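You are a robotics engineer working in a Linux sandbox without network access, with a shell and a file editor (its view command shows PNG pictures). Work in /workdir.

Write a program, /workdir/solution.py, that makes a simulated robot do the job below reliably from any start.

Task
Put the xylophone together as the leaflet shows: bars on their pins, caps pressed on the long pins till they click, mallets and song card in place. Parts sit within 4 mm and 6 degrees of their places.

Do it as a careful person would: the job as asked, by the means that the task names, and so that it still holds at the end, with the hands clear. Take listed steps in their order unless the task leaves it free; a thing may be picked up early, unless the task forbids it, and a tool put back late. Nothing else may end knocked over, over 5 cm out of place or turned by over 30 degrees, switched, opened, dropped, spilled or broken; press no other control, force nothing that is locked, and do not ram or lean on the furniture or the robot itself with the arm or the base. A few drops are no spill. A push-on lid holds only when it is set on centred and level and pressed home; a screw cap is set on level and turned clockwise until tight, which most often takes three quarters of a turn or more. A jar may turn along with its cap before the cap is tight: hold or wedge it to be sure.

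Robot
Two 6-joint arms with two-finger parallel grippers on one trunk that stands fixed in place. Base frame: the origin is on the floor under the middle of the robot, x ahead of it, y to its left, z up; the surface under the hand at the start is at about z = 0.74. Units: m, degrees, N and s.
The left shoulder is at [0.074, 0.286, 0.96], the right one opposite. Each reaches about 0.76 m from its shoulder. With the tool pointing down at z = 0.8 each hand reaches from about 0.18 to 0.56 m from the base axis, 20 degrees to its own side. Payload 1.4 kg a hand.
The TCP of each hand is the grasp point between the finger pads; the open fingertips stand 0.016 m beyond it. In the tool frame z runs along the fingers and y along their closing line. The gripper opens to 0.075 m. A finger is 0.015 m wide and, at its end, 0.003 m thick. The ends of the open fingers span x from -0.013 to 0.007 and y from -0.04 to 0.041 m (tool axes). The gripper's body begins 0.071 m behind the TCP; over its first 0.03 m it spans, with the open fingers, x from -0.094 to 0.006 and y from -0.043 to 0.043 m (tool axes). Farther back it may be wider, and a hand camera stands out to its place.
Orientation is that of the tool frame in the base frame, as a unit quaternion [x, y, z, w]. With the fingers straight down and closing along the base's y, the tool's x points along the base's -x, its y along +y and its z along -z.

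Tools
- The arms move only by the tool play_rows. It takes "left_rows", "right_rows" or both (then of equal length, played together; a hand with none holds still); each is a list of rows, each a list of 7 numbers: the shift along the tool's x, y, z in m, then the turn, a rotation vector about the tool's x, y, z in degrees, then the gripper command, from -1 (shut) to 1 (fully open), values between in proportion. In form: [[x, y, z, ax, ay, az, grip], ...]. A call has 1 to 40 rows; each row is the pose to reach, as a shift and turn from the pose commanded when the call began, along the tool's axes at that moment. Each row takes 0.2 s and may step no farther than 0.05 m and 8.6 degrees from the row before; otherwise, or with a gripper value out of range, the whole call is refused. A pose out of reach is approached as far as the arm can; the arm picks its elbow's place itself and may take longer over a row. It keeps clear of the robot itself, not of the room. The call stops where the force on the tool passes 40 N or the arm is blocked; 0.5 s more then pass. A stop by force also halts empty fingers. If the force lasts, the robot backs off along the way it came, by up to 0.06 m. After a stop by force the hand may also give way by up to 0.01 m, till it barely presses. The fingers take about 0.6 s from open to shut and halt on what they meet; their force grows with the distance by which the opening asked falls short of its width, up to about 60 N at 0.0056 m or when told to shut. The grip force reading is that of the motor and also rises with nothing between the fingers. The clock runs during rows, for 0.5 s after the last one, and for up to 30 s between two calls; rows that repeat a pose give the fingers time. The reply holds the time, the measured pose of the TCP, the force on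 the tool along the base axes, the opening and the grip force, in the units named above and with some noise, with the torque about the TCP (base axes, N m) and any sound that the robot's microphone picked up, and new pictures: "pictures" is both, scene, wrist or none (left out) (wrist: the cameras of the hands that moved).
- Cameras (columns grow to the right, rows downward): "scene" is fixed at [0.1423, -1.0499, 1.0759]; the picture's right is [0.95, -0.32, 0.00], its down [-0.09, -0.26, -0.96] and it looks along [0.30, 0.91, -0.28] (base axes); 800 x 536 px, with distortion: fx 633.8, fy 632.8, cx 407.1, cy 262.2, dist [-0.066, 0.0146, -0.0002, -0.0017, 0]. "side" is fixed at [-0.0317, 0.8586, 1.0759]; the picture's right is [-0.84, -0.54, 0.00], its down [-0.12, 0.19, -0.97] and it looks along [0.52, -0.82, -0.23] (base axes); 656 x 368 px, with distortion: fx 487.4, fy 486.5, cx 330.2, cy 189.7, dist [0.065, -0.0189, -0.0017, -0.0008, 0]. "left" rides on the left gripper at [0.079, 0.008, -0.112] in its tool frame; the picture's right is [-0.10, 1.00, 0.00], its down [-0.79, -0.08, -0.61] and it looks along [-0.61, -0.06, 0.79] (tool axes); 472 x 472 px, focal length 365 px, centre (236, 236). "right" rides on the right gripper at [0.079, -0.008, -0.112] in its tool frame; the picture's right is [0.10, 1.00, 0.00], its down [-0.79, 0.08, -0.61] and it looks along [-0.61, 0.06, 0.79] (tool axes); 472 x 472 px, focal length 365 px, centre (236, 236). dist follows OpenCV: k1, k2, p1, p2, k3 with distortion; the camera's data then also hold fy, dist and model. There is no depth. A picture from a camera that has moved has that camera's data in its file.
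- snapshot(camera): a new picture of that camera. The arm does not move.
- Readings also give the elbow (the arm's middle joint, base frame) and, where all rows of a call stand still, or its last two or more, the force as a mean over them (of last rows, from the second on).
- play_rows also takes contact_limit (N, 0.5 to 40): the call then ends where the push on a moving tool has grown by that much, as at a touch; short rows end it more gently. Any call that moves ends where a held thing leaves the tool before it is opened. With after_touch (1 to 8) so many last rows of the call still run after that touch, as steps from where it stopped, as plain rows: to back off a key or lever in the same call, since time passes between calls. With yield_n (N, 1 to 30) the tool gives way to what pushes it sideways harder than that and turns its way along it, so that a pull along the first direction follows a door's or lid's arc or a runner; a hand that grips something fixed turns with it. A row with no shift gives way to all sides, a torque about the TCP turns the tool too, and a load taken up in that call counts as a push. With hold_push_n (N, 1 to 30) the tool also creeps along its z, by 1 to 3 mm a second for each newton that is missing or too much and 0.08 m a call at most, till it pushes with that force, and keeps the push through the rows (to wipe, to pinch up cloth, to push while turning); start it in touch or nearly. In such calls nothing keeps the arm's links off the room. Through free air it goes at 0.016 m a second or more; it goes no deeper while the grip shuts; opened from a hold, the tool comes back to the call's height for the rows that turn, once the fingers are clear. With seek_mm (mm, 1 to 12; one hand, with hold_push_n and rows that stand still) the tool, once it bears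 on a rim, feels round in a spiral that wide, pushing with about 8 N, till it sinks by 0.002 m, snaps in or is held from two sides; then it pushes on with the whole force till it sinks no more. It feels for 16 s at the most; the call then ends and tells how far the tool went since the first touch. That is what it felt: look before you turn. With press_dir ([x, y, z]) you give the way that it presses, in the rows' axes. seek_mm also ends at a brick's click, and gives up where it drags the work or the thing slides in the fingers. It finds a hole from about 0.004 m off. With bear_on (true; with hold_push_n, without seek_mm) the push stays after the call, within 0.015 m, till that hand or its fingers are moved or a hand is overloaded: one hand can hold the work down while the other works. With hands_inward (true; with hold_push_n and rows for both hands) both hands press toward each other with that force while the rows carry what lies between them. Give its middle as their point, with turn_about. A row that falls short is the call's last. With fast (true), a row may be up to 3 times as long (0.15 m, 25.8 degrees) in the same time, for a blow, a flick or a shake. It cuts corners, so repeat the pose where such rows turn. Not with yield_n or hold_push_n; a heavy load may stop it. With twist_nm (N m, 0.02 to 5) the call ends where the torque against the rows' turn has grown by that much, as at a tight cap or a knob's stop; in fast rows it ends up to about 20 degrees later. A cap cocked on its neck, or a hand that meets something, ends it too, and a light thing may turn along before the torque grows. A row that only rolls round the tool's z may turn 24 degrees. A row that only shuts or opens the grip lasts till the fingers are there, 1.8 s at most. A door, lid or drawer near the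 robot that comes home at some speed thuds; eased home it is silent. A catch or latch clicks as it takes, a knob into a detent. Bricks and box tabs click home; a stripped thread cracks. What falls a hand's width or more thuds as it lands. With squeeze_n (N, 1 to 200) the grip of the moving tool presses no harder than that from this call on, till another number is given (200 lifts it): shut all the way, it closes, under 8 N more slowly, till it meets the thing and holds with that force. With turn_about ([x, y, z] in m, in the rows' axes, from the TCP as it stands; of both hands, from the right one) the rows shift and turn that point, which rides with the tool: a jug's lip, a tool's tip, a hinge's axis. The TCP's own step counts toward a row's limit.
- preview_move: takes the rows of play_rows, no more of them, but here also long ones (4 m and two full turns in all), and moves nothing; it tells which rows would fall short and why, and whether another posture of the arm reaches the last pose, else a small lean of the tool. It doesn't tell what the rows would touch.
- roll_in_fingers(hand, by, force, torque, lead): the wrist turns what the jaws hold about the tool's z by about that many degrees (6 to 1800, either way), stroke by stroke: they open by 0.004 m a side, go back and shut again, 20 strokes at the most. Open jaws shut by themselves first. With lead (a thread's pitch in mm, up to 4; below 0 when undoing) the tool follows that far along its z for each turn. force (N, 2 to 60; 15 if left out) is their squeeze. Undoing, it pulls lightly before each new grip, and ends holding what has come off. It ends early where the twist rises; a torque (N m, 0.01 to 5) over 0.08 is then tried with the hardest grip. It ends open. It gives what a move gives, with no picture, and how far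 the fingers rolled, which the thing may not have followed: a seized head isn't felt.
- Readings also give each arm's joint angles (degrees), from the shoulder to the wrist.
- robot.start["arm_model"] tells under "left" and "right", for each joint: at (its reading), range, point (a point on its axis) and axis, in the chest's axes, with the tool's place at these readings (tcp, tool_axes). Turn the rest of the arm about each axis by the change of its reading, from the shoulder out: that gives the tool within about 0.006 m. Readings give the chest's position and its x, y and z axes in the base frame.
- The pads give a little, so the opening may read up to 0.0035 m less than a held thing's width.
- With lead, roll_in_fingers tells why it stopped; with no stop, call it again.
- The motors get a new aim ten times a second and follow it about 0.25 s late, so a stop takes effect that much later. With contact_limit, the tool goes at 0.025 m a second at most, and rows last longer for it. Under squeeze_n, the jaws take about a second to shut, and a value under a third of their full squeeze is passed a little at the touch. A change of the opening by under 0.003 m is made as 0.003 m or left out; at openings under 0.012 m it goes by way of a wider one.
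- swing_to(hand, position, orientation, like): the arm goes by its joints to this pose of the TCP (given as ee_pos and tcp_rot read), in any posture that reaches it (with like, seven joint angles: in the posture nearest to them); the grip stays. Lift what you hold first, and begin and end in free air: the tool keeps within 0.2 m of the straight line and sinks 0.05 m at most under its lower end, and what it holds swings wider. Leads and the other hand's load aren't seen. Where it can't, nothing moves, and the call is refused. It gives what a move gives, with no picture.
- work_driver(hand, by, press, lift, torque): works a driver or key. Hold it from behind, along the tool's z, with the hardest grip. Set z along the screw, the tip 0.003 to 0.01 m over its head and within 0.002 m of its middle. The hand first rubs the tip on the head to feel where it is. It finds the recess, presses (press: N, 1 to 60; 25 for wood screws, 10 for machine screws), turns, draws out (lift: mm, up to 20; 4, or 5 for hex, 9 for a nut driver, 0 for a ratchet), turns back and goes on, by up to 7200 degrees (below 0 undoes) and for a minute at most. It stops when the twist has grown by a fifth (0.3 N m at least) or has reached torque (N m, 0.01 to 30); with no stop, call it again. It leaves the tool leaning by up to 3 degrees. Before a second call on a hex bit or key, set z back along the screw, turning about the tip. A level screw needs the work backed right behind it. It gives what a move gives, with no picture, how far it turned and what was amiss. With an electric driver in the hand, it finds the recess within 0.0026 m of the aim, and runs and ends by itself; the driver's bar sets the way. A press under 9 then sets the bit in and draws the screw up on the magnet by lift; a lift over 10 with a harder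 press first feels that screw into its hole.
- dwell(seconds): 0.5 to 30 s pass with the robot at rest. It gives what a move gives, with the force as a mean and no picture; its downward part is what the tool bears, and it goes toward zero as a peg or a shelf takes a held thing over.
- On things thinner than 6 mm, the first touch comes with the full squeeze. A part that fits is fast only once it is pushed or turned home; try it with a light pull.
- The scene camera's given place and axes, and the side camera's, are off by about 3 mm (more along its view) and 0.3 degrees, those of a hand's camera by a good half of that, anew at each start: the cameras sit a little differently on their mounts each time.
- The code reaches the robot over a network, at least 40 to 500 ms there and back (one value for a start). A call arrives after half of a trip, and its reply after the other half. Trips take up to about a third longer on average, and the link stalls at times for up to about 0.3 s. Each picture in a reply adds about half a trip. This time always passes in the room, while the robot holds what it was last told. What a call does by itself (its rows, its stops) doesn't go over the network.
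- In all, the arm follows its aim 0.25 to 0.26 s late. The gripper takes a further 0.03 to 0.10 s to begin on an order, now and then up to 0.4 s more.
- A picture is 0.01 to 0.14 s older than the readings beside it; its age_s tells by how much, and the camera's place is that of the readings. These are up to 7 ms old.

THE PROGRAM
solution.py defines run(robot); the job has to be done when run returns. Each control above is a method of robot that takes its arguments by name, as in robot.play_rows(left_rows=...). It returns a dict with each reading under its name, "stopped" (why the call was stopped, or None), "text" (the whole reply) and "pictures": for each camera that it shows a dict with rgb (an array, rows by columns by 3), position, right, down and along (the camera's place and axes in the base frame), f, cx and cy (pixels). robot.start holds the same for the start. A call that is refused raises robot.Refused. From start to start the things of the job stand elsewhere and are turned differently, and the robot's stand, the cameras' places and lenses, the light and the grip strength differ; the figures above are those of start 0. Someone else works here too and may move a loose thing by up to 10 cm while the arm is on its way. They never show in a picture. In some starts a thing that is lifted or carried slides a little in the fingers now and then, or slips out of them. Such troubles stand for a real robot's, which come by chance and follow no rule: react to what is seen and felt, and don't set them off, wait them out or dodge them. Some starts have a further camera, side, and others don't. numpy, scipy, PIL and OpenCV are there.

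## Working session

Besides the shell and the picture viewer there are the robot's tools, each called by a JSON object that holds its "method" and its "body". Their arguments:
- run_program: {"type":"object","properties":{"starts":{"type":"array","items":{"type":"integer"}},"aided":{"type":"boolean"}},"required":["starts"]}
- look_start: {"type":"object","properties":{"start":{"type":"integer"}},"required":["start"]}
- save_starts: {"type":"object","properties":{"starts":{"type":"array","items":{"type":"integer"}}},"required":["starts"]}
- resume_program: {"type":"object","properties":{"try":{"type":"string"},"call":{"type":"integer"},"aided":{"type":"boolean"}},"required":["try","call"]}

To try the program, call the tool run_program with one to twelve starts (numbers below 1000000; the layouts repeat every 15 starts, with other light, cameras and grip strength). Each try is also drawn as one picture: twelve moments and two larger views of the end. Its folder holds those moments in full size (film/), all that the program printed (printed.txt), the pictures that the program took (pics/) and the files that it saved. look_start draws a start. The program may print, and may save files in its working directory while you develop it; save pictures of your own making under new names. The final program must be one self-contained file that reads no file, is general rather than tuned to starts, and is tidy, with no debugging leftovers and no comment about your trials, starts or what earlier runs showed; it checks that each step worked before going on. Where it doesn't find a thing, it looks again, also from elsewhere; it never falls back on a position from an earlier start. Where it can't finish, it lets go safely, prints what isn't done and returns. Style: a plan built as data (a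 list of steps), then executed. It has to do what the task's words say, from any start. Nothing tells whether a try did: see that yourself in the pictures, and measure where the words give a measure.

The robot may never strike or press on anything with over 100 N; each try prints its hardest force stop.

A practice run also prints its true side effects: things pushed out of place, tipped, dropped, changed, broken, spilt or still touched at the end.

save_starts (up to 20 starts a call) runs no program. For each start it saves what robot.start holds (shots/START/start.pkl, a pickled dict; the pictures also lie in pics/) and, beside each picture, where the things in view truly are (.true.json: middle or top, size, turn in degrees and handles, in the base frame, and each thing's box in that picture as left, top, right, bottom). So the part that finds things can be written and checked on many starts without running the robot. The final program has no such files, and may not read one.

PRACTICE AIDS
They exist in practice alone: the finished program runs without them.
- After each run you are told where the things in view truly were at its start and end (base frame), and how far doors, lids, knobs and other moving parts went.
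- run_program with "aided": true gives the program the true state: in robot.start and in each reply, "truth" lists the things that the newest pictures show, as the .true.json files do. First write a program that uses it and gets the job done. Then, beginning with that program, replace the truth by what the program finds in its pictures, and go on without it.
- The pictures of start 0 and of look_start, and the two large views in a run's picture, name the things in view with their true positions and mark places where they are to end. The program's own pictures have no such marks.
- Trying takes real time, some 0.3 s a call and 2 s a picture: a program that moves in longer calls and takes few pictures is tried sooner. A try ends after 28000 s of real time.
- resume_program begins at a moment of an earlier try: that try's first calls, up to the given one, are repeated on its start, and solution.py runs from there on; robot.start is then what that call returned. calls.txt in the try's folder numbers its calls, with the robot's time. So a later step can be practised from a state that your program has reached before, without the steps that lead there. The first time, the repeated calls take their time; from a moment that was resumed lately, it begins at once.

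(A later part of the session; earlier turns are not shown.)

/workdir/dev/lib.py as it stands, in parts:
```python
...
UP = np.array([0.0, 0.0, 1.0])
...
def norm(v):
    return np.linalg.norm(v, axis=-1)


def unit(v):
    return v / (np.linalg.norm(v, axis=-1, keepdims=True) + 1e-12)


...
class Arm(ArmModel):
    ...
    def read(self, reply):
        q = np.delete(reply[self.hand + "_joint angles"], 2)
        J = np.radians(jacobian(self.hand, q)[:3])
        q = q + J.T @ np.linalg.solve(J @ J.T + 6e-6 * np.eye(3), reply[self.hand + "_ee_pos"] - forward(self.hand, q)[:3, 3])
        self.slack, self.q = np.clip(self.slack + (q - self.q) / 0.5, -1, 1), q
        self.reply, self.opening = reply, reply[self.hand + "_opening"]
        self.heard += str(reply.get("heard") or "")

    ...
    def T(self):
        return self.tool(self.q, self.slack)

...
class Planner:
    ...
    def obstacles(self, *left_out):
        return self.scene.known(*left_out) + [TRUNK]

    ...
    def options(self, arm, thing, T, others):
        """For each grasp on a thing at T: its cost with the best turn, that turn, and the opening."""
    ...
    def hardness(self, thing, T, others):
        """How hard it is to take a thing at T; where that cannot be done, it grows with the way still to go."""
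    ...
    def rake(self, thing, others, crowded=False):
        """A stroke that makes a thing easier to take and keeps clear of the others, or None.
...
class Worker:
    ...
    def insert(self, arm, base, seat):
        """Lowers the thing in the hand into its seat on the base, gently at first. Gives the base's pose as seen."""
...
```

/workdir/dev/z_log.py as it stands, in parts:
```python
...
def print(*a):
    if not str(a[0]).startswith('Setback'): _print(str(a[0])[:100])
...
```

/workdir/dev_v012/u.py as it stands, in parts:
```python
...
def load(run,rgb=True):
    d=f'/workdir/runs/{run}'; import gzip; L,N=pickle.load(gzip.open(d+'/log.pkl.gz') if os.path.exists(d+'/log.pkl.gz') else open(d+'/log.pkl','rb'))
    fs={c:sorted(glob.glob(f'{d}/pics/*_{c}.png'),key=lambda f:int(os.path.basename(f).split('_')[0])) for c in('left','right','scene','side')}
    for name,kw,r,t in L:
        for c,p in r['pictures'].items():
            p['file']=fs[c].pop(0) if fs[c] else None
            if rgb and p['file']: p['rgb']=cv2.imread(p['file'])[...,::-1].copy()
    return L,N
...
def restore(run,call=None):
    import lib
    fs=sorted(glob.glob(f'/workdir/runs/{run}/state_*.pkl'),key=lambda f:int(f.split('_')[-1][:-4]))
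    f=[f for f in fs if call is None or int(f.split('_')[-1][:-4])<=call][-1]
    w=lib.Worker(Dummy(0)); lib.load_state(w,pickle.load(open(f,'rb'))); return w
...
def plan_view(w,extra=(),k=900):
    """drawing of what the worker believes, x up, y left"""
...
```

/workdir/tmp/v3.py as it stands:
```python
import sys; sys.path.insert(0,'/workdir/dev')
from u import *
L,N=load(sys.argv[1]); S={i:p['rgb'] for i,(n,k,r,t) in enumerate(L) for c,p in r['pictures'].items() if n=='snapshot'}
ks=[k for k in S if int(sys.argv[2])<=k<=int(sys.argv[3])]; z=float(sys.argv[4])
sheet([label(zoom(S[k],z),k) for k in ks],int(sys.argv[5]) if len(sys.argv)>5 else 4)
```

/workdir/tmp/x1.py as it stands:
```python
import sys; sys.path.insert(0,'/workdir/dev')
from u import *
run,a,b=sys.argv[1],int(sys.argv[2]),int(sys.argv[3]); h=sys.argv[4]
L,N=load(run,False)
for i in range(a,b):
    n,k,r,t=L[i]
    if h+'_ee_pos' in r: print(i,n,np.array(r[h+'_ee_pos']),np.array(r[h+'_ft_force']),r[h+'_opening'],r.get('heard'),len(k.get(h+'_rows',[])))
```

{"method": "run_program", "body": {"starts": [81,82,83,84,85,86,87,88,89,90,91,92]}}

```text
start 81: the program ran to its end; ended at 1626 s after 829 calls; force stops 0; side effects: none; picture: runs/018_start81/film.png
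truly, at the start (base frame, m): xylophone frame middle [0.548, 0.198, 0.769], turned -95.0 degrees; xylophone bar middle [0.65, 0.547, 0.745], turned 71.0 degrees; xylophone bar middle [0.403, -0.135, 0.745], turned -84.0 degrees; xylophone bar middle [0.593, 0.425, 0.745], turned -93.0 degrees; xylophone bar middle [0.387, -0.245, 0.745], turned -160.0 degrees; xylophone bar middle [0.269, 0.609, 0.745], turned 162.0 degrees; xylophone bar middle [0.661, -0.192, 0.745], turned -156.0 degrees; xylophone bar middle [0.5, 0.517, 0.745], turned -105.0 degrees; xylophone bar middle [0.578, -0.04, 0.745], turned -94.0 degrees; xylophone mallet middle [0.399, -0.084, 0.748], turned -168.0 degrees; xylophone mallet middle [0.605, -0.121, 0.748], turned 51.0 degrees; song card middle [0.624, 0.666, 0.781], turned 26.0 degrees; pin cap middle [0.372, 0.25, 0.747], turned -96.0 degrees; pin cap middle [0.335, 0.637, 0.747], turned -154.0 degrees; pin cap middle [0.287, 0.441, 0.747], turned 24.0 degrees; pin cap middle [0.28, 0.349, 0.747], turned -21.0 degrees
truly, at the end (base frame, m): xylophone frame middle [0.429, 0.216, 0.769], turned -95.0 degrees; xylophone bar middle [0.454, 0.354, 0.781], turned 85.0 degrees; xylophone bar middle [0.451, 0.314, 0.781], turned -95.0 degrees; xylophone bar middle [0.447, 0.274, 0.781], turned -95.0 degrees; xylophone bar middle [0.444, 0.234, 0.781], turned -94.0 degrees; xylophone bar middle [0.441, 0.195, 0.781], turned 85.0 degrees; xylophone bar middle [0.438, 0.156, 0.781], turned 86.0 degrees; xylophone bar middle [0.435, 0.115, 0.781], turned -94.0 degrees; xylophone bar middle [0.431, 0.075, 0.781], turned -95.0 degrees; xylophone mallet middle [0.33, 0.14, 0.77], turned -94.0 degrees; xylophone mallet middle [0.342, 0.308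, 0.77], turned 85.0 degrees; song card middle [0.527, 0.128, 0.789], turned -95.0 degrees; pin cap middle [0.492, 0.312, 0.796], turned -122.0 degrees; pin cap middle [0.497, 0.351, 0.796], turned 127.0 degrees; pin cap middle [0.486, 0.272, 0.796], turned -41.0 degrees; pin cap middle [0.481, 0.232, 0.796], turned -118.0 degrees
The xylophone is put together.

start 82: the program ran to its end; ended at 1736 s after 998 calls; force stops 0; side effects: none; picture: runs/018_start82/film.png
truly, at the start (base frame, m): xylophone frame middle [0.534, 0.081, 0.769], turned -91.0 degrees; xylophone bar middle [0.344, 0.34, 0.745], turned 81.0 degrees; xylophone bar middle [0.31, -0.354, 0.745], turned -2.0 degrees; xylophone bar middle [0.592, 0.297, 0.745], turned -86.0 degrees; xylophone bar middle [0.507, -0.177, 0.745], turned -52.0 degrees; xylophone bar middle [0.641, 0.644, 0.745], turned -106.0 degrees; xylophone bar middle [0.726, -0.443, 0.745], turned -121.0 degrees; xylophone bar middle [0.516, 0.42, 0.745], turned -107.0 degrees; xylophone bar middle [0.461, -0.264, 0.745], turned 90.0 degrees; xylophone mallet middle [0.487, -0.314, 0.748], turned 7.0 degrees; xylophone mallet middle [0.488, -0.215, 0.754], turned -143.0 degrees; song card middle [0.515, 0.539, 0.781], turned 21.0 degrees; pin cap middle [0.375, 0.217, 0.747], turned 120.0 degrees; pin cap middle [0.404, 0.514, 0.747], turned -123.0 degrees; pin cap middle [0.64, 0.562, 0.747], turned -136.0 degrees; pin cap middle [0.361, 0.453, 0.747], turned 41.0 degrees
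truly, at the end (base frame, m): xylophone frame middle [0.395, 0.084, 0.769], turned -90.0 degrees; xylophone bar middle [0.408, 0.224, 0.781], turned 91.0 degrees; xylophone bar middle [0.408, 0.185, 0.781], turned 91.0 degrees; xylophone bar middle [0.408, 0.145, 0.781], turned -90.0 degrees; xylophone bar middle [0.409, 0.103, 0.781], turned -90.0 degrees; xylophone bar middle [0.409, 0.065, 0.781], turned -89.0 degrees; xylophone bar middle [0.409, 0.023, 0.781], turned -89.0 degrees; xylophone bar middle [0.409, -0.017, 0.781], turned -90.0 degrees; xylophone bar middle [0.409, -0.057, 0.781], turned 90.0 degrees; xylophone mallet middle [0.302, 0.167, 0.77], turned 90.0 degrees; xylophone mallet middle [0.302, -0.003, 0.77], turned -89.0 degrees; song card middle [0.503, 0.005, 0.789], turned -90.0 degrees; pin cap middle [0.448, 0.144, 0.796], turned 119.0 degrees; pin cap middle [0.446, 0.104, 0.796], turned 161.0 degrees; pin cap middle [0.439, -0.056, 0.796], turned -164.0 degrees; pin cap middle [0.449, 0.184, 0.796], turned -2.0 degrees
The xylophone is put together.

start 83: the program ran to its end; ended at 1870 s after 1003 calls; force stops 0; side effects: none; picture: runs/018_start83/film.png
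truly, at the start (base frame, m): xylophone frame middle [0.538, 0.09, 0.769], turned -88.0 degrees; xylophone bar middle [0.577, 0.395, 0.745], turned -64.0 degrees; xylophone bar middle [0.679, -0.271, 0.745], turned 88.0 degrees; xylophone bar middle [0.542, 0.309, 0.745], turned -86.0 degrees; xylophone bar middle [0.556, -0.167, 0.745], turned -86.0 degrees; xylophone bar middle [0.667, 0.472, 0.745], turned -89.0 degrees; xylophone bar middle [0.569, -0.221, 0.745], turned -94.0 degrees; xylophone bar middle [0.427, 0.451, 0.745], turned -17.0 degrees; xylophone bar middle [0.587, -0.12, 0.745], turned -93.0 degrees; xylophone mallet middle [0.456, -0.26, 0.754], turned -145.0 degrees; xylophone mallet middle [0.72, -0.212, 0.754], turned -133.0 degrees; song card middle [0.524, 0.559, 0.781], turned -10.0 degrees; pin cap middle [0.411, 0.304, 0.747], turned -148.0 degrees; pin cap middle [0.374, 0.471, 0.747], turned -16.0 degrees; pin cap middle [0.375, 0.373, 0.747], turned 121.0 degrees; pin cap middle [0.522, 0.466, 0.747], turned 104.0 degrees
truly, at the end (base frame, m): xylophone frame middle [0.382, 0.067, 0.769], turned -88.0 degrees; xylophone bar middle [0.39, 0.208, 0.781], turned -87.0 degrees; xylophone bar middle [0.392, 0.168, 0.781], turned -88.0 degrees; xylophone bar middle [0.393, 0.128, 0.781], turned -88.0 degrees; xylophone bar middle [0.395, 0.086, 0.781], turned -88.0 degrees; xylophone bar middle [0.397, 0.048, 0.781], turned -87.0 degrees; xylophone bar middle [0.398, 0.006, 0.781], turned -88.0 degrees; xylophone bar middle [0.4, -0.031, 0.781], turned -88.0 degrees; xylophone bar middle [0.402, -0.074, 0.781], turned -88.0 degrees; xylophone mallet middle [0.292, -0.021, 0.77], turned -88.0 degrees; xylophone mallet middle [0.286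, 0.15, 0.77], turned 92.0 degrees; song card middle [0.493, -0.007, 0.789], turned -88.0 degrees; pin cap middle [0.432, 0.129, 0.796], turned -161.0 degrees; pin cap middle [0.433, 0.209, 0.796], turned -59.0 degrees; pin cap middle [0.433, 0.169, 0.796], turned 94.0 degrees; pin cap middle [0.432, 0.089, 0.796], turned 61.0 degrees
The xylophone is put together.

start 84: the program ran to its end; ended at 1634 s after 948 calls; force stops 0; side effects: none; picture: runs/018_start84/film.png
truly, at the start (base frame, m): xylophone frame middle [0.542, 0.135, 0.769], turned -92.0 degrees; xylophone bar middle [0.313, 0.476, 0.745], turned 142.0 degrees; xylophone bar middle [0.71, -0.153, 0.745], turned -51.0 degrees; xylophone bar middle [0.543, 0.347, 0.745], turned -94.0 degrees; xylophone bar middle [0.319, 0.014, 0.745], turned 172.0 degrees; xylophone bar middle [0.737, 0.584, 0.745], turned -166.0 degrees; xylophone bar middle [0.537, -0.189, 0.745], turned 71.0 degrees; xylophone bar middle [0.514, 0.508, 0.745], turned 22.0 degrees; xylophone bar middle [0.568, -0.094, 0.745], turned -79.0 degrees; xylophone mallet middle [0.737, -0.133, 0.757], turned 22.0 degrees; xylophone mallet middle [0.504, -0.18, 0.757], turned -170.0 degrees; song card middle [0.538, 0.638, 0.781], turned -19.0 degrees; pin cap middle [0.378, 0.37, 0.747], turned -82.0 degrees; pin cap middle [0.509, 0.413, 0.747], turned -40.0 degrees; pin cap middle [0.67, 0.462, 0.747], turned 173.0 degrees; pin cap middle [0.299, 0.26, 0.747], turned 114.0 degrees
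truly, at the end (base frame, m): xylophone frame middle [0.447, 0.126, 0.769], turned -90.0 degrees; xylophone bar middle [0.462, 0.266, 0.781], turned 90.0 degrees; xylophone bar middle [0.462, 0.225, 0.781], turned 89.0 degrees; xylophone bar middle [0.461, 0.186, 0.781], turned -90.0 degrees; xylophone bar middle [0.461, 0.147, 0.781], turned 90.0 degrees; xylophone bar middle [0.461, 0.107, 0.781], turned 90.0 degrees; xylophone bar middle [0.461, 0.065, 0.781], turned 90.0 degrees; xylophone bar middle [0.46, 0.027, 0.781], turned 90.0 degrees; xylophone bar middle [0.461, -0.015, 0.781], turned -90.0 degrees; xylophone mallet middle [0.286, 0.12, 0.748], turned 90.0 degrees; xylophone mallet middle [0.362, -0.272, 0.748], turned 90.0 degrees; song card middle [0.535, 0.639, 0.781], turned -19.0 degrees; pin cap middle [0.501, 0.185, 0.796], turned -97.0 degrees; pin cap middle [0.503, 0.225, 0.796], turned -55.0 degrees; pin cap middle [0.492, 0.026, 0.796], turned 158.0 degrees; pin cap middle [0.498, 0.146, 0.796], turned -173.0 degrees
Not done: press a cap on the pink bar's long pin; bring the cradles and the slot within reach; lay t

start 85: the program ran to its end; ended at 1516 s after 901 calls; force stops 0; side effects: none; picture: runs/018_start85/film.png
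truly, at the start (base frame, m): xylophone frame middle [0.524, 0.131, 0.769], turned -90.0 degrees; xylophone bar middle [0.645, 0.643, 0.745], turned -106.0 degrees; xylophone bar middle [0.636, -0.294, 0.745], turned -89.0 degrees; xylophone bar middle [0.766, 0.348, 0.745], turned -84.0 degrees; xylophone bar middle [0.376, -0.307, 0.745], turned -102.0 degrees; xylophone bar middle [0.493, 0.388, 0.745], turned 5.0 degrees; xylophone bar middle [0.367, -0.163, 0.745], turned 173.0 degrees; xylophone bar middle [0.264, 0.369, 0.745], turned 169.0 degrees; xylophone bar middle [0.542, -0.165, 0.745], turned -178.0 degrees; xylophone mallet middle [0.359, -0.147, 0.757], turned 170.0 degrees; xylophone mallet middle [0.548, -0.45, 0.748], turned -118.0 degrees; song card middle [0.632, 0.518, 0.781], turned 27.0 degrees; pin cap middle [0.369, -0.001, 0.747], turned -36.0 degrees; pin cap middle [0.441, 0.442, 0.747], turned -79.0 degrees; pin cap middle [0.376, 0.348, 0.747], turned -64.0 degrees; pin cap middle [0.562, 0.386, 0.747], turned 10.0 degrees
truly, at the end (base frame, m): xylophone frame middle [0.384, 0.098, 0.769], turned -89.0 degrees; xylophone bar middle [0.396, 0.24, 0.781], turned -89.0 degrees; xylophone bar middle [0.396, 0.199, 0.781], turned 91.0 degrees; xylophone bar middle [0.397, 0.16, 0.781], turned -89.0 degrees; xylophone bar middle [0.397, 0.118, 0.781], turned -89.0 degrees; xylophone bar middle [0.398, 0.08, 0.781], turned 91.0 degrees; xylophone bar middle [0.399, 0.038, 0.781], turned 91.0 degrees; xylophone bar middle [0.399, 0.0, 0.781], turned 91.0 degrees; xylophone bar middle [0.4, -0.042, 0.781], turned -89.0 degrees; xylophone mallet middle [0.292, 0.012, 0.77], turned -89.0 degrees; xylophone mallet middle [0.29, 0.181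, 0.77], turned 91.0 degrees; song card middle [0.493, 0.021, 0.789], turned -89.0 degrees; pin cap middle [0.439, 0.239, 0.796], turned -25.0 degrees; pin cap middle [0.438, 0.199, 0.796], turned -113.0 degrees; pin cap middle [0.436, 0.159, 0.796], turned -79.0 degrees; pin cap middle [0.435, 0.119, 0.796], turned -7.0 degrees
The xylophone is put together.

start 86: the program ran to its end; ended at 1683 s after 1027 calls; force stops 0; side effects: none; picture: runs/018_start86/film.png
truly, at the start (base frame, m): xylophone frame middle [0.355, 0.045, 0.769], turned 1.0 degrees; xylophone bar middle [0.568, 0.395, 0.745], turned 73.0 degrees; xylophone bar middle [0.74, -0.332, 0.745], turned 14.0 degrees; xylophone bar middle [0.59, 0.197, 0.745], turned -5.0 degrees; xylophone bar middle [0.471, -0.232, 0.745], turned -83.0 degrees; xylophone bar middle [0.308, 0.307, 0.745], turned 72.0 degrees; xylophone bar middle [0.373, -0.16, 0.745], turned -53.0 degrees; xylophone bar middle [0.491, 0.62, 0.745], turned -19.0 degrees; xylophone bar middle [0.618, -0.156, 0.745], turned -81.0 degrees; xylophone mallet middle [0.491, -0.243, 0.757], turned 128.0 degrees; xylophone mallet middle [0.453, -0.486, 0.748], turned -32.0 degrees; song card middle [0.576, 0.497, 0.781], turned 6.0 degrees; pin cap middle [0.407, 0.274, 0.747], turned -32.0 degrees; pin cap middle [0.644, 0.155, 0.747], turned -86.0 degrees; pin cap middle [0.635, 0.307, 0.747], turned -60.0 degrees; pin cap middle [0.552, 0.291, 0.747], turned -7.0 degrees
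truly, at the end (base frame, m): xylophone frame middle [0.4, 0.082, 0.769], turned 2.0 degrees; xylophone bar middle [0.259, 0.093, 0.781], turned 2.0 degrees; xylophone bar middle [0.299, 0.092, 0.781], turned -178.0 degrees; xylophone bar middle [0.341, 0.096, 0.781], turned 3.0 degrees; xylophone bar middle [0.379, 0.095, 0.781], turned 2.0 degrees; xylophone bar middle [0.419, 0.099, 0.781], turned 2.0 degrees; xylophone bar middle [0.459, 0.098, 0.781], turned 2.0 degrees; xylophone bar middle [0.499, 0.102, 0.781], turned -178.0 degrees; xylophone bar middle [0.539, 0.103, 0.781], turned -178.0 degrees; xylophone mallet middle [0.318, -0.014, 0.77], turned -178.0 degrees; xylophone mallet middle [0.489, -0.007, 0.77], turned 2.0 degrees; song card middle [0.475, 0.191, 0.789], turned 2.0 degrees; pin cap middle [0.298, 0.133, 0.796], turned -105.0 degrees; pin cap middle [0.499, 0.131, 0.796], turned -161.0 degrees; pin cap middle [0.459, 0.132, 0.796], turned -149.0 degrees; pin cap middle [0.378, 0.132, 0.796], turned -99.0 degrees
The xylophone is put together.

start 87: the program ran to its end; ended at 4042 s after 2402 calls; force stops 1, the hardest at 40 N; side effects: none; picture: runs/018_start87/film.png
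truly, at the start (base frame, m): xylophone frame middle [0.547, 0.148, 0.769], turned -91.0 degrees; xylophone bar middle [0.57, 0.471, 0.745], turned -90.0 degrees; xylophone bar middle [0.574, -0.232, 0.745], turned -85.0 degrees; xylophone bar middle [0.579, 0.369, 0.745], turned -88.0 degrees; xylophone bar middle [0.501, -0.181, 0.745], turned -85.0 degrees; xylophone bar middle [0.351, 0.522, 0.745], turned -2.0 degrees; xylophone bar middle [0.564, -0.458, 0.745], turned -159.0 degrees; xylophone bar middle [0.537, 0.423, 0.745], turned -96.0 degrees; xylophone bar middle [0.518, -0.106, 0.745], turned 120.0 degrees; xylophone mallet middle [0.372, -0.11, 0.748], turned 166.0 degrees; xylophone mallet middle [0.643, -0.181, 0.753], turned -91.0 degrees; song card middle [0.549, 0.55, 0.781], turned 4.0 degrees; pin cap middle [0.35, 0.225, 0.747], turned 47.0 degrees; pin cap middle [0.302, 0.374, 0.747], turned 136.0 degrees; pin cap middle [0.348, 0.268, 0.747], turned -68.0 degrees; pin cap middle [0.429, 0.368, 0.747], turned -82.0 degrees
truly, at the end (base frame, m): xylophone frame middle [0.383, 0.12, 0.769], turned -91.0 degrees; xylophone bar middle [0.399, 0.26, 0.781], turned -91.0 degrees; xylophone bar middle [0.398, 0.219, 0.781], turned -91.0 degrees; xylophone bar middle [0.398, 0.179, 0.781], turned -91.0 degrees; xylophone bar middle [0.397, 0.14, 0.781], turned -91.0 degrees; xylophone bar middle [0.396, 0.1, 0.781], turned -91.0 degrees; xylophone bar middle [0.395, 0.06, 0.781], turned -91.0 degrees; xylophone bar middle [0.395, 0.021, 0.781], turned -91.0 degrees; xylophone bar middle [0.394, -0.02, 0.781], turned 89.0 degrees; xylophone mallet middle [0.286, 0.009, 0.769], turned -79.0 degrees; xylophone mallet middle [0.284, 0.038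, 0.777], turned -96.0 degrees; song card middle [0.549, 0.55, 0.781], turned 4.0 degrees; pin cap middle [0.44, 0.219, 0.796], turned 46.0 degrees; pin cap middle [0.434, 0.14, 0.796], turned 92.0 degrees; pin cap middle [0.442, 0.259, 0.796], turned -85.0 degrees; pin cap middle [0.437, 0.18, 0.796], turned -120.0 degrees
Not done: lay the first mallet in its cradles; lay the second mallet in its cradles; stand the song

start 88: the program ran to its end; ended at 1760 s after 1012 calls; force stops 0; side effects: none; picture: runs/018_start88/film.png
truly, at the start (base frame, m): xylophone frame middle [0.543, -0.004, 0.769], turned -87.0 degrees; xylophone bar middle [0.561, 0.33, 0.745], turned -87.0 degrees; xylophone bar middle [0.35, -0.347, 0.745], turned -106.0 degrees; xylophone bar middle [0.566, 0.223, 0.745], turned -84.0 degrees; xylophone bar middle [0.534, -0.273, 0.745], turned 101.0 degrees; xylophone bar middle [0.493, 0.403, 0.745], turned -93.0 degrees; xylophone bar middle [0.57, -0.324, 0.745], turned -92.0 degrees; xylophone bar middle [0.533, 0.28, 0.745], turned -89.0 degrees; xylophone bar middle [0.349, -0.488, 0.745], turned -147.0 degrees; xylophone mallet middle [0.38, -0.305, 0.754], turned -131.0 degrees; xylophone mallet middle [0.603, -0.28, 0.756], turned -25.0 degrees; song card middle [0.438, 0.465, 0.781], turned -3.0 degrees; pin cap middle [0.544, 0.448, 0.747], turned 160.0 degrees; pin cap middle [0.595, 0.422, 0.747], turned 99.0 degrees; pin cap middle [0.316, 0.09, 0.747], turned 89.0 degrees; pin cap middle [0.311, 0.17, 0.747], turned -97.0 degrees
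truly, at the end (base frame, m): xylophone frame middle [0.378, 0.009, 0.769], turned -86.0 degrees; xylophone bar middle [0.381, 0.149, 0.781], turned -86.0 degrees; xylophone bar middle [0.387, 0.109, 0.781], turned -86.0 degrees; xylophone bar middle [0.387, 0.07, 0.781], turned -86.0 degrees; xylophone bar middle [0.39, 0.028, 0.781], turned 94.0 degrees; xylophone bar middle [0.393, -0.01, 0.781], turned -85.0 degrees; xylophone bar middle [0.396, -0.051, 0.781], turned -86.0 degrees; xylophone bar middle [0.399, -0.089, 0.781], turned -86.0 degrees; xylophone bar middle [0.402, -0.131, 0.781], turned -86.0 degrees; xylophone mallet middle [0.279, 0.086, 0.77], turned 94.0 degrees; xylophone mallet middle [0.291, -0.083, 0.77], turned -86.0 degrees; song card middle [0.489, -0.064, 0.789], turned -86.0 degrees; pin cap middle [0.425, 0.112, 0.796], turned 149.0 degrees; pin cap middle [0.432, -0.128, 0.796], turned 57.0 degrees; pin cap middle [0.431, -0.088, 0.796], turned 156.0 degrees; pin cap middle [0.424, 0.152, 0.796], turned -80.0 degrees
The xylophone is put together.

start 89: the program ran to its end; ended at 1399 s after 835 calls; force stops 0; side effects: none; picture: runs/018_start89/film.png
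truly, at the start (base frame, m): xylophone frame middle [0.53, 0.0, 0.769], turned -90.0 degrees; xylophone bar middle [0.497, 0.55, 0.745], turned -90.0 degrees; xylophone bar middle [0.594, -0.576, 0.745], turned -65.0 degrees; xylophone bar middle [0.579, 0.245, 0.745], turned -81.0 degrees; xylophone bar middle [0.659, -0.348, 0.745], turned 45.0 degrees; xylophone bar middle [0.588, 0.341, 0.745], turned 51.0 degrees; xylophone bar middle [0.508, -0.32, 0.745], turned -62.0 degrees; xylophone bar middle [0.444, 0.258, 0.745], turned -45.0 degrees; xylophone bar middle [0.32, -0.182, 0.745], turned -116.0 degrees; xylophone mallet middle [0.388, -0.333, 0.748], turned 154.0 degrees; xylophone mallet middle [0.553, -0.565, 0.748], turned -152.0 degrees; song card middle [0.487, 0.449, 0.781], turned 8.0 degrees; pin cap middle [0.28, 0.363, 0.747], turned -102.0 degrees; pin cap middle [0.421, 0.373, 0.747], turned -121.0 degrees; pin cap middle [0.284, 0.095, 0.747], turned -163.0 degrees; pin cap middle [0.722, 0.362, 0.747], turned 138.0 degrees
truly, at the end (base frame, m): xylophone frame middle [0.361, 0.007, 0.769], turned -89.0 degrees; xylophone bar middle [0.372, 0.148, 0.781], turned -88.0 degrees; xylophone bar middle [0.373, 0.106, 0.781], turned -89.0 degrees; xylophone bar middle [0.374, 0.068, 0.781], turned -89.0 degrees; xylophone bar middle [0.375, 0.026, 0.781], turned 91.0 degrees; xylophone bar middle [0.376, -0.012, 0.781], turned 92.0 degrees; xylophone bar middle [0.377, -0.054, 0.781], turned -89.0 degrees; xylophone bar middle [0.378, -0.092, 0.781], turned -88.0 degrees; xylophone bar middle [0.379, -0.133, 0.781], turned -89.0 degrees; xylophone mallet middle [0.27, -0.082, 0.77], turned -89.0 degrees; xylophone mallet middle [0.266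, 0.09, 0.77], turned 92.0 degrees; song card middle [0.471, -0.071, 0.789], turned -89.0 degrees; pin cap middle [0.413, 0.068, 0.796], turned -162.0 degrees; pin cap middle [0.415, 0.148, 0.796], turned -133.0 degrees; pin cap middle [0.414, 0.108, 0.796], turned -131.0 degrees; pin cap middle [0.409, -0.092, 0.796], turned 126.0 degrees
The xylophone is put together.

start 90: the program ran to its end; ended at 1354 s after 852 calls; force stops 0; side effects: none; picture: runs/018_start90/film.png
truly, at the start (base frame, m): xylophone frame middle [0.562, 0.002, 0.769], turned -87.0 degrees; xylophone bar middle [0.55, 0.329, 0.745], turned -85.0 degrees; xylophone bar middle [0.485, -0.593, 0.745], turned 75.0 degrees; xylophone bar middle [0.576, 0.22, 0.745], turned -96.0 degrees; xylophone bar middle [0.347, -0.36, 0.745], turned 35.0 degrees; xylophone bar middle [0.255, 0.293, 0.745], turned 133.0 degrees; xylophone bar middle [0.647, -0.308, 0.745], turned -103.0 degrees; xylophone bar middle [0.558, 0.28, 0.745], turned -89.0 degrees; xylophone bar middle [0.316, -0.207, 0.745], turned 57.0 degrees; xylophone mallet middle [0.757, -0.303, 0.754], turned -166.0 degrees; xylophone mallet middle [0.318, -0.248, 0.755], turned -130.0 degrees; song card middle [0.572, 0.49, 0.781], turned -12.0 degrees; pin cap middle [0.372, 0.226, 0.747], turned -89.0 degrees; pin cap middle [0.55, 0.423, 0.747], turned 32.0 degrees; pin cap middle [0.325, -0.013, 0.747], turned 26.0 degrees; pin cap middle [0.459, 0.269, 0.747], turned 141.0 degrees
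truly, at the end (base frame, m): xylophone frame middle [0.371, 0.03, 0.769], turned -86.0 degrees; xylophone bar middle [0.375, 0.172, 0.781], turned -86.0 degrees; xylophone bar middle [0.378, 0.129, 0.781], turned 94.0 degrees; xylophone bar middle [0.381, 0.092, 0.781], turned -86.0 degrees; xylophone bar middle [0.383, 0.05, 0.781], turned 94.0 degrees; xylophone bar middle [0.387, 0.011, 0.781], turned 94.0 degrees; xylophone bar middle [0.389, -0.03, 0.781], turned -86.0 degrees; xylophone bar middle [0.393, -0.068, 0.781], turned -86.0 degrees; xylophone bar middle [0.395, -0.109, 0.781], turned 94.0 degrees; xylophone mallet middle [0.271, 0.108, 0.77], turned 94.0 degrees; xylophone mallet middle [0.283, -0.062, 0.77], turned -86.0 degrees; song card middle [0.481, -0.042, 0.789], turned -86.0 degrees; pin cap middle [0.419, 0.133, 0.796], turned -174.0 degrees; pin cap middle [0.42, 0.093, 0.796], turned 21.0 degrees; pin cap middle [0.422, -0.027, 0.796], turned 1.0 degrees; pin cap middle [0.418, 0.173, 0.796], turned 130.0 degrees
The xylophone is put together.

start 91: the program ran to its end; ended at 1319 s after 792 calls; force stops 0; side effects: none; picture: runs/018_start91/film.png
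truly, at the start (base frame, m): xylophone frame middle [0.536, 0.0, 0.769], turned -88.0 degrees; xylophone bar middle [0.591, 0.335, 0.745], turned -90.0 degrees; xylophone bar middle [0.616, -0.329, 0.745], turned -96.0 degrees; xylophone bar middle [0.521, 0.247, 0.745], turned -95.0 degrees; xylophone bar middle [0.434, -0.303, 0.745], turned -131.0 degrees; xylophone bar middle [0.762, 0.293, 0.745], turned 72.0 degrees; xylophone bar middle [0.46, -0.575, 0.745], turned -106.0 degrees; xylophone bar middle [0.435, 0.533, 0.745], turned -88.0 degrees; xylophone bar middle [0.588, -0.267, 0.745], turned -84.0 degrees; xylophone mallet middle [0.388, -0.303, 0.754], turned 157.0 degrees; xylophone mallet middle [0.55, -0.575, 0.751], turned -59.0 degrees; song card middle [0.405, 0.422, 0.781], turned -9.0 degrees; pin cap middle [0.337, 0.236, 0.747], turned -171.0 degrees; pin cap middle [0.635, 0.21, 0.747], turned 92.0 degrees; pin cap middle [0.294, 0.252, 0.747], turned -179.0 degrees; pin cap middle [0.462, 0.316, 0.747], turned -140.0 degrees
truly, at the end (base frame, m): xylophone frame middle [0.364, 0.023, 0.769], turned -87.0 degrees; xylophone bar middle [0.369, 0.163, 0.781], turned -87.0 degrees; xylophone bar middle [0.372, 0.122, 0.781], turned -87.0 degrees; xylophone bar middle [0.374, 0.084, 0.781], turned -87.0 degrees; xylophone bar middle [0.376, 0.042, 0.781], turned -87.0 degrees; xylophone bar middle [0.379, 0.005, 0.781], turned 93.0 degrees; xylophone bar middle [0.381, -0.037, 0.781], turned -86.0 degrees; xylophone bar middle [0.383, -0.075, 0.781], turned -86.0 degrees; xylophone bar middle [0.386, -0.117, 0.781], turned -87.0 degrees; xylophone mallet middle [0.276, -0.068, 0.77], turned -87.0 degrees; xylophone mallet middle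 [0.266, 0.103, 0.77], turned 94.0 degrees; song card middle [0.472, -0.051, 0.789], turned -87.0 degrees; pin cap middle [0.413, 0.126, 0.796], turned -169.0 degrees; pin cap middle [0.415, -0.075, 0.796], turned 113.0 degrees; pin cap middle [0.413, 0.086, 0.796], turned -145.0 degrees; pin cap middle [0.412, 0.166, 0.796], turned -151.0 degrees
The xylophone is put together.

start 92: the program ran to its end; ended at 2508 s after 1597 calls; force stops 0; side effects: none; picture: runs/018_start92/film.png
truly, at the start (base frame, m): xylophone frame middle [0.53, 0.15, 0.769], turned -90.0 degrees; xylophone bar middle [0.689, 0.47, 0.745], turned -164.0 degrees; xylophone bar middle [0.548, -0.222, 0.745], turned -97.0 degrees; xylophone bar middle [0.553, 0.366, 0.745], turned -88.0 degrees; xylophone bar middle [0.579, -0.103, 0.745], turned -93.0 degrees; xylophone bar middle [0.289, 0.43, 0.745], turned 85.0 degrees; xylophone bar middle [0.572, -0.17, 0.745], turned -88.0 degrees; xylophone bar middle [0.49, 0.466, 0.745], turned 122.0 degrees; xylophone bar middle [0.414, -0.293, 0.745], turned 149.0 degrees; xylophone mallet middle [0.505, -0.375, 0.748], turned 179.0 degrees; xylophone mallet middle [0.625, -0.207, 0.748], turned -9.0 degrees; song card middle [0.513, 0.622, 0.781], turned -15.0 degrees; pin cap middle [0.37, 0.197, 0.747], turned 99.0 degrees; pin cap middle [0.433, 0.382, 0.747], turned 92.0 degrees; pin cap middle [0.585, 0.476, 0.747], turned 49.0 degrees; pin cap middle [0.366, 0.507, 0.747], turned 23.0 degrees
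truly, at the end (base frame, m): xylophone frame middle [0.402, 0.156, 0.769], turned -89.0 degrees; xylophone bar middle [0.414, 0.295, 0.781], turned 90.0 degrees; xylophone bar middle [0.414, 0.256, 0.781], turned -90.0 degrees; xylophone bar middle [0.415, 0.215, 0.781], turned -90.0 degrees; xylophone bar middle [0.415, 0.176, 0.781], turned -89.0 degrees; xylophone bar middle [0.418, 0.135, 0.781], turned 91.0 degrees; xylophone bar middle [0.416, 0.095, 0.781], turned -89.0 degrees; xylophone bar middle [0.416, 0.056, 0.781], turned 91.0 degrees; xylophone bar middle [0.417, 0.015, 0.781], turned 91.0 degrees; xylophone mallet middle [0.309, 0.068, 0.77], turned -90.0 degrees; xylophone mallet middle [0.308, 0.239, 0.77], turned 90.0 degrees; song card middle [0.455, 0.518, 0.742], turned 138.0 degrees; pin cap middle [0.457, 0.296, 0.796], turned 98.0 degrees; pin cap middle [0.454, 0.216, 0.796], turned 62.0 degrees; pin cap middle [0.449, 0.096, 0.796], turned 35.0 degrees; pin cap middle [0.452, 0.176, 0.796], turned -34.0 degrees
Not done: stand the song card in its slot; see that the first mallet still lies right; see that the
```

```bash
cd /workdir
for s in 84 92; do echo == $s; grep -n "SETBACK\|EVENT\|LET GO\|missing\|FOUND\|by sweep\|STROKE" runs/018_start$s/notes.txt | cut -d: -f2- | sed 's/press a cap on the//;s/stand the song card in its slot//' | cut -c1-130 | awk '{k=$0; sub(/^[0-9]+ /,"",k); if(seen[k]++<2) print}' | head -24; done
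```

```text
== 84
85 missing []
286 STROKE teal bar left press [0.7458 0.5801 0.74  ] 104 -> [0.6968 0.5169 0.74  ] 104
308 STROKE teal bar left press [0.73   0.5546 0.74  ] 99 -> [0.6833 0.5369 0.74  ] 99
329 STROKE teal bar left hook [0.6887 0.5371 0.74  ] 94 -> [0.6276 0.5836 0.74  ] 55
760 STROKE cap 4 right press [ 0.7588 -0.0785  0.7403] 0 -> [ 0.6444 -0.1148  0.7403] 0
778 SETBACK  pink bar's long pin there is no way to bring a cap to its place
778 SETBACK  pink bar's long pin there is no way to bring a cap to its place
== 92
85 missing []
143 STROKE red bar left hook [0.6956 0.4794 0.7401] 107 -> [0.6237 0.4953 0.7401] 79
231 SETBACK put the orange bar on its pins the orange bar lies a little aside
234 SETBACK put the orange bar on its pins the orange bar is not where it was
1037 SETBACK  the song card does not go into its seat
1052 SETBACK  the card stand is not where it was
1062 SETBACK  the left arm cannot reach there
1296 SETBACK  the card stand is not where it was
1306 SETBACK  the left arm cannot reach there
```

```bash
cd /workdir; awk '$1>=760' runs/018_start84/notes.txt | grep -v " drag " | cut -c1-150 | head -14; awk '$1>=760' runs/018_start84/notes.txt | grep " drag " | tail -3;  cat > tmp/x2.py <<'E'
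import sys; sys.path.insert(0,'/workdir/dev')
from u import *; import lib; from lib import *
w=restore('018_start84'); by={t.name:t for t in w.scene.things}; p=w.planner; o=by['cap 4']
print(o.T[:3,3],o.lost)
others=p.obstacles(o); fixed=[t for t in others if not t.loose]
print(p.hardness(o,o.T,fixed),p.rake(o,fixed),p.rake(o,others),[ (a.hand,p.options(a,o,o.T,others)[0].round(1)) for a in w.arms])
cv2.imwrite('tmp/a.png',plan_view(w,k=700)[...,::-1])
E
python tmp/x2.py
```

```text
760 saved press a cap on the purple bar's long pin 1262
760 STROKE cap 4 right press [ 0.7588 -0.0785  0.7403] 0 -> [ 0.6444 -0.1148  0.7403] 0
764 sight cap 4 67/0.83c(67/81) [-0.6 -1.4  1.1 -0.   0.  -0. ]
768 down [ 0.3 -4.6  2.4 -1.7 -0.7  0.1] [ 0.996  -1.0748 -4.6383]
778 found cap 4 [ 0.7437 -0.0611  0.74  ] 0 [56]
778 HOME [0.4525 0.1232 0.74  ] -91 [0.4525 0.1232 0.74  ]
778 SETBACK press a cap on the pink bar's long pin there is no way to bring a cap to its place
778 HOME [0.4525 0.1232 0.74  ] -91 [0.4525 0.1232 0.74  ]
778 SETBACK press a cap on the pink bar's long pin there is no way to bring a cap to its place
778 HOME [0.4525 0.1232 0.74  ] -91 [0.4525 0.1232 0.74  ]
778 SETBACK press a cap on the pink bar's long pin there is no way to bring a cap to its place
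836 HOME [0.4519 0.1227 0.7398] -91 [0.4519 0.1227 0.7398]
836 SETBACK press a cap on the pink bar's long pin there is no way to bring a cap to its place
836 HOME [0.4519 0.1227 0.7398] -91 [0.4519 0.1227 0.7398]
770 drag [ -6.7462  -2.1059 -17.072 ]
[ 0.742  -0.0615  0.7403] False
71.29209015643542 None None [('left', array([inf, inf, inf, inf, inf, inf, inf, inf, inf])), ('right', array([inf, inf, inf, inf, inf, inf, inf, inf, inf]))]
```

View /workdir/tmp/a.png

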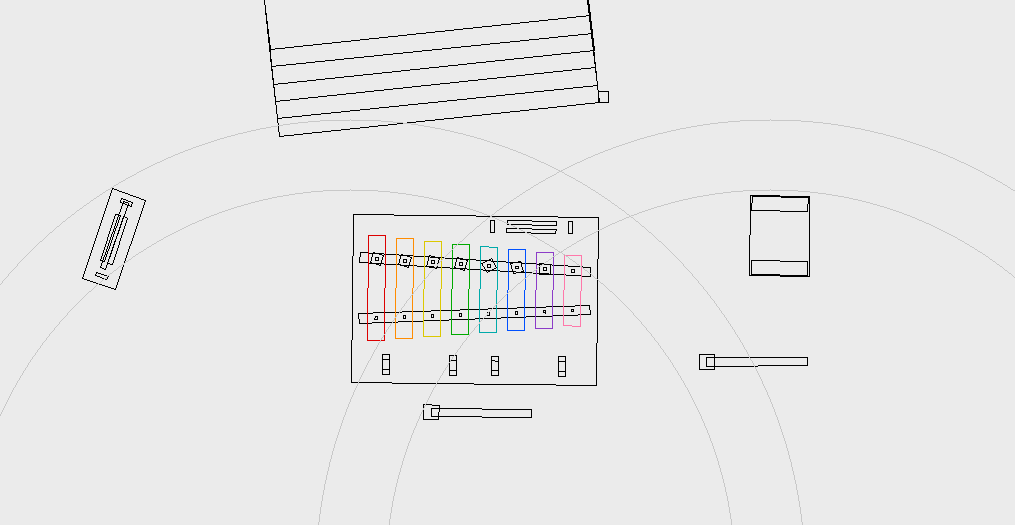

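```bash
cd /workdir; python tmp/v3.py 018_start84 763 778 0.8 4; python tmp/x1.py 018_start84 763 772 right
```

```text
763 play_rows [ 0.7512 -0.0739  0.8057] [-11.6  -3.3   3.1] 0.0 None 4
765 play_rows [ 0.7485 -0.0758  0.7789] [-11.9  -2.    4.8] 0.0 None 4
766 play_rows [ 0.7506 -0.0768  0.7693] [-13.1  -2.7   4.1] 0.0 None 4
767 play_rows [ 0.7559 -0.0788  0.7728] [-1.9 -1.4  2.4] 0.0 None 7
768 play_rows [ 0.7547 -0.0798  0.7623] [-2.8 -1.7  4.7] 0.0 None 8
770 play_rows [ 0.7382 -0.0835  0.7517] [10.8  2.7 -2.5] 0.0 None 4
771 play_rows [ 0.7412 -0.085   0.8046] [11.1  3.  -3.4] 0.0 None 7
```

View /workdir/tmp/a.png

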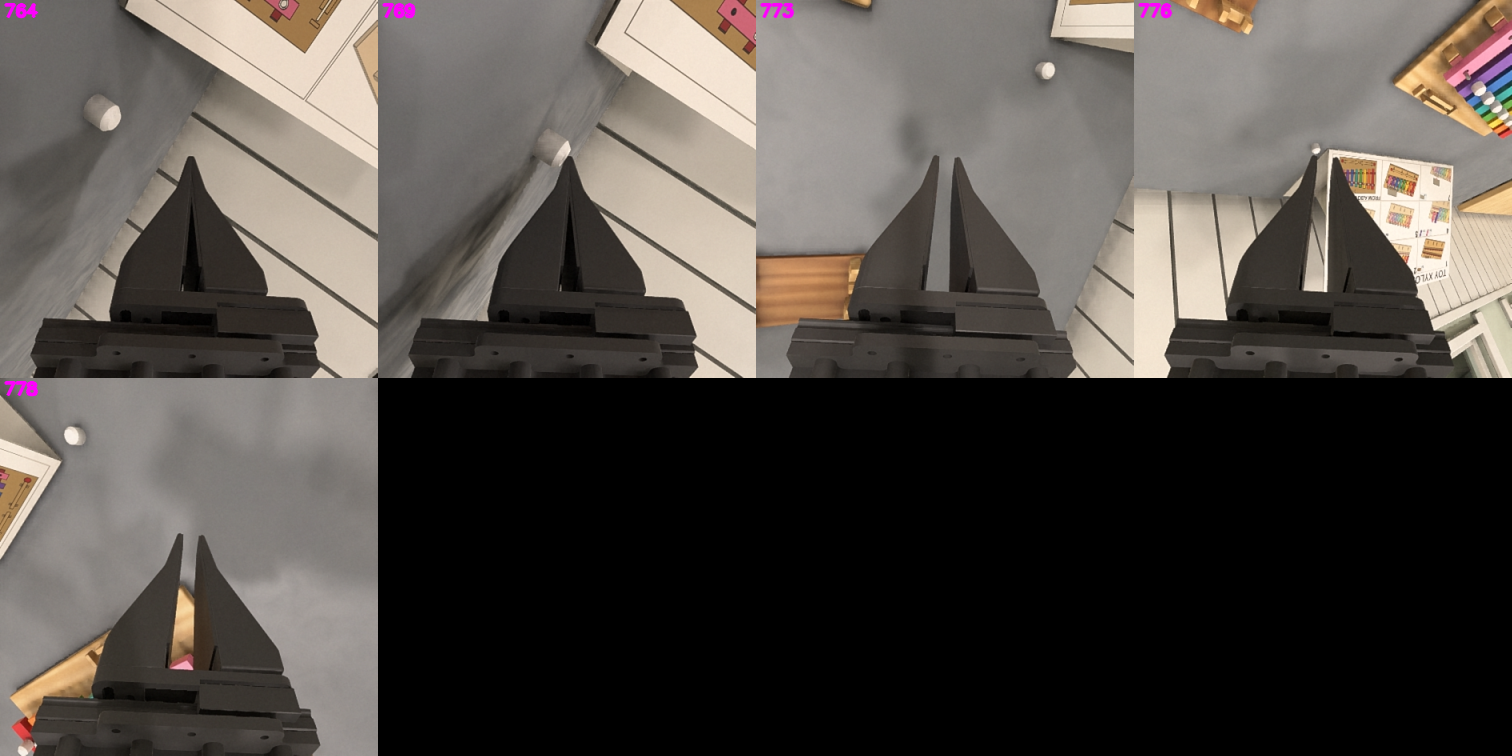

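```bash
cd /workdir; cat > tmp/x3.py <<'E'
import sys; sys.path.insert(0,'/workdir/dev')
from u import *; import lib; from lib import *
for d in sorted(glob.glob('runs/01[2-8]_*')):
    if not os.path.exists(d+'/notes.txt') or 'STROKE cap' not in open(d+'/notes.txt').read(): continue
    L,N=load(d[5:],False); cur=None
    for n in N:
        if n[1]=='STROKE': cur=dict(n=n,drag=[]) if n[2].startswith('cap') else None
        elif cur and n[1]=='down':
            h=cur['n'][3]; cur['down']=n[3]; cur['call']=n[0]; cur['R']=Rot.from_quat(L[n[0]][2][h+'_tcp_rot']).as_matrix()
        elif cur and n[1]=='drag': cur['drag'].append(n[2])
        elif cur and n[1].startswith('found') and 'R' in cur:
            a,b=cur['n'][5],cur['n'][8]; w=unit(b-a); s=np.cross(UP,w); R=cur['R']; z=R[:,2]
            hd=np.degrees(np.arctan2(-z@s,-z@w)); tilt=np.degrees(np.arccos(-z[2])); roll=np.degrees(np.arctan2(R[2,1],-R[2,0]))
            print(d[5:],cur['call'],h[0],a[:2].round(2),'way',round(norm(b-a)*1e3),'head',round(hd),'tilt',round(tilt),'roll',round(roll),'down',np.array([cur['down']@w,cur['down']@s,cur['down'][2]]).round(1),'z',[round(x[2]) for x in cur['drag'][:4]],'came',(np.array([(n[3]-a)@w,(n[3]-a)@s])*1e3).round()); cur=None
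E
python tmp/x3.py
```

```text
012_start46 599 r [ 0.75 -0.39] way 80 head 14 tilt 58 roll 37 down [ 0.  0. -0.] z [] came [ 80. -31.]
012_start54 820 r [ 0.76 -0.08] way 80 head 1 tilt 65 roll 69 down [ 0. -0. -0.] z [] came [83. -2.]
014_start59 743 r [ 0.76 -0.16] way 120 head -9 tilt 63 roll 66 down [-0.8 -0.1 -3.2] z [-6, -8, -8, -8] came [132.   1.]
014_start61 603 r [ 0.75 -0.39] way 120 head 14 tilt 59 roll 37 down [-1.9 -0.8 -4.7] z [-6, -6, -6, -6] came [129.  -0.]
015_start69 741 r [ 0.76 -0.08] way 120 head 25 tilt 67 roll -72 down [-0.6  1.1 -4.2] z [-6, -6, -6, -6] came [126.  -4.]
015_start74 884 r [ 0.76 -0.16] way 120 head 17 tilt 54 roll 68 down [  2.6   0.7 -10.2] z [-13] came [ 2. -4.]
015_start74 962 r [ 0.75 -0.15] way 120 head 2 tilt 64 roll 68 down [-1.8 -0.3 -1. ] z [-4, -5, -6, -6] came [129.  -3.]
015_start76 580 r [ 0.74 -0.39] way 120 head 14 tilt 60 roll 37 down [-2.5 -0.  -3.7] z [-5, -5, -5, -6] came [125.   1.]
018_start84 768 r [ 0.76 -0.08] way 120 head 0 tilt 67 roll 69 down [-0.6  1.3 -4.6] z [-17] came [  9. -21.]
018_start89 658 r [ 0.76 -0.16] way 120 head -9 tilt 63 roll 66 down [-2.7 -0.9 -1.2] z [-4, -5, -6, -6] came [127.  -4.]
018_start91 595 r [ 0.75 -0.39] way 120 head 14 tilt 60 roll 37 down [-2.2  0.  -3.8] z [-6, -6, -5, -5] came [126.  -1.]
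```

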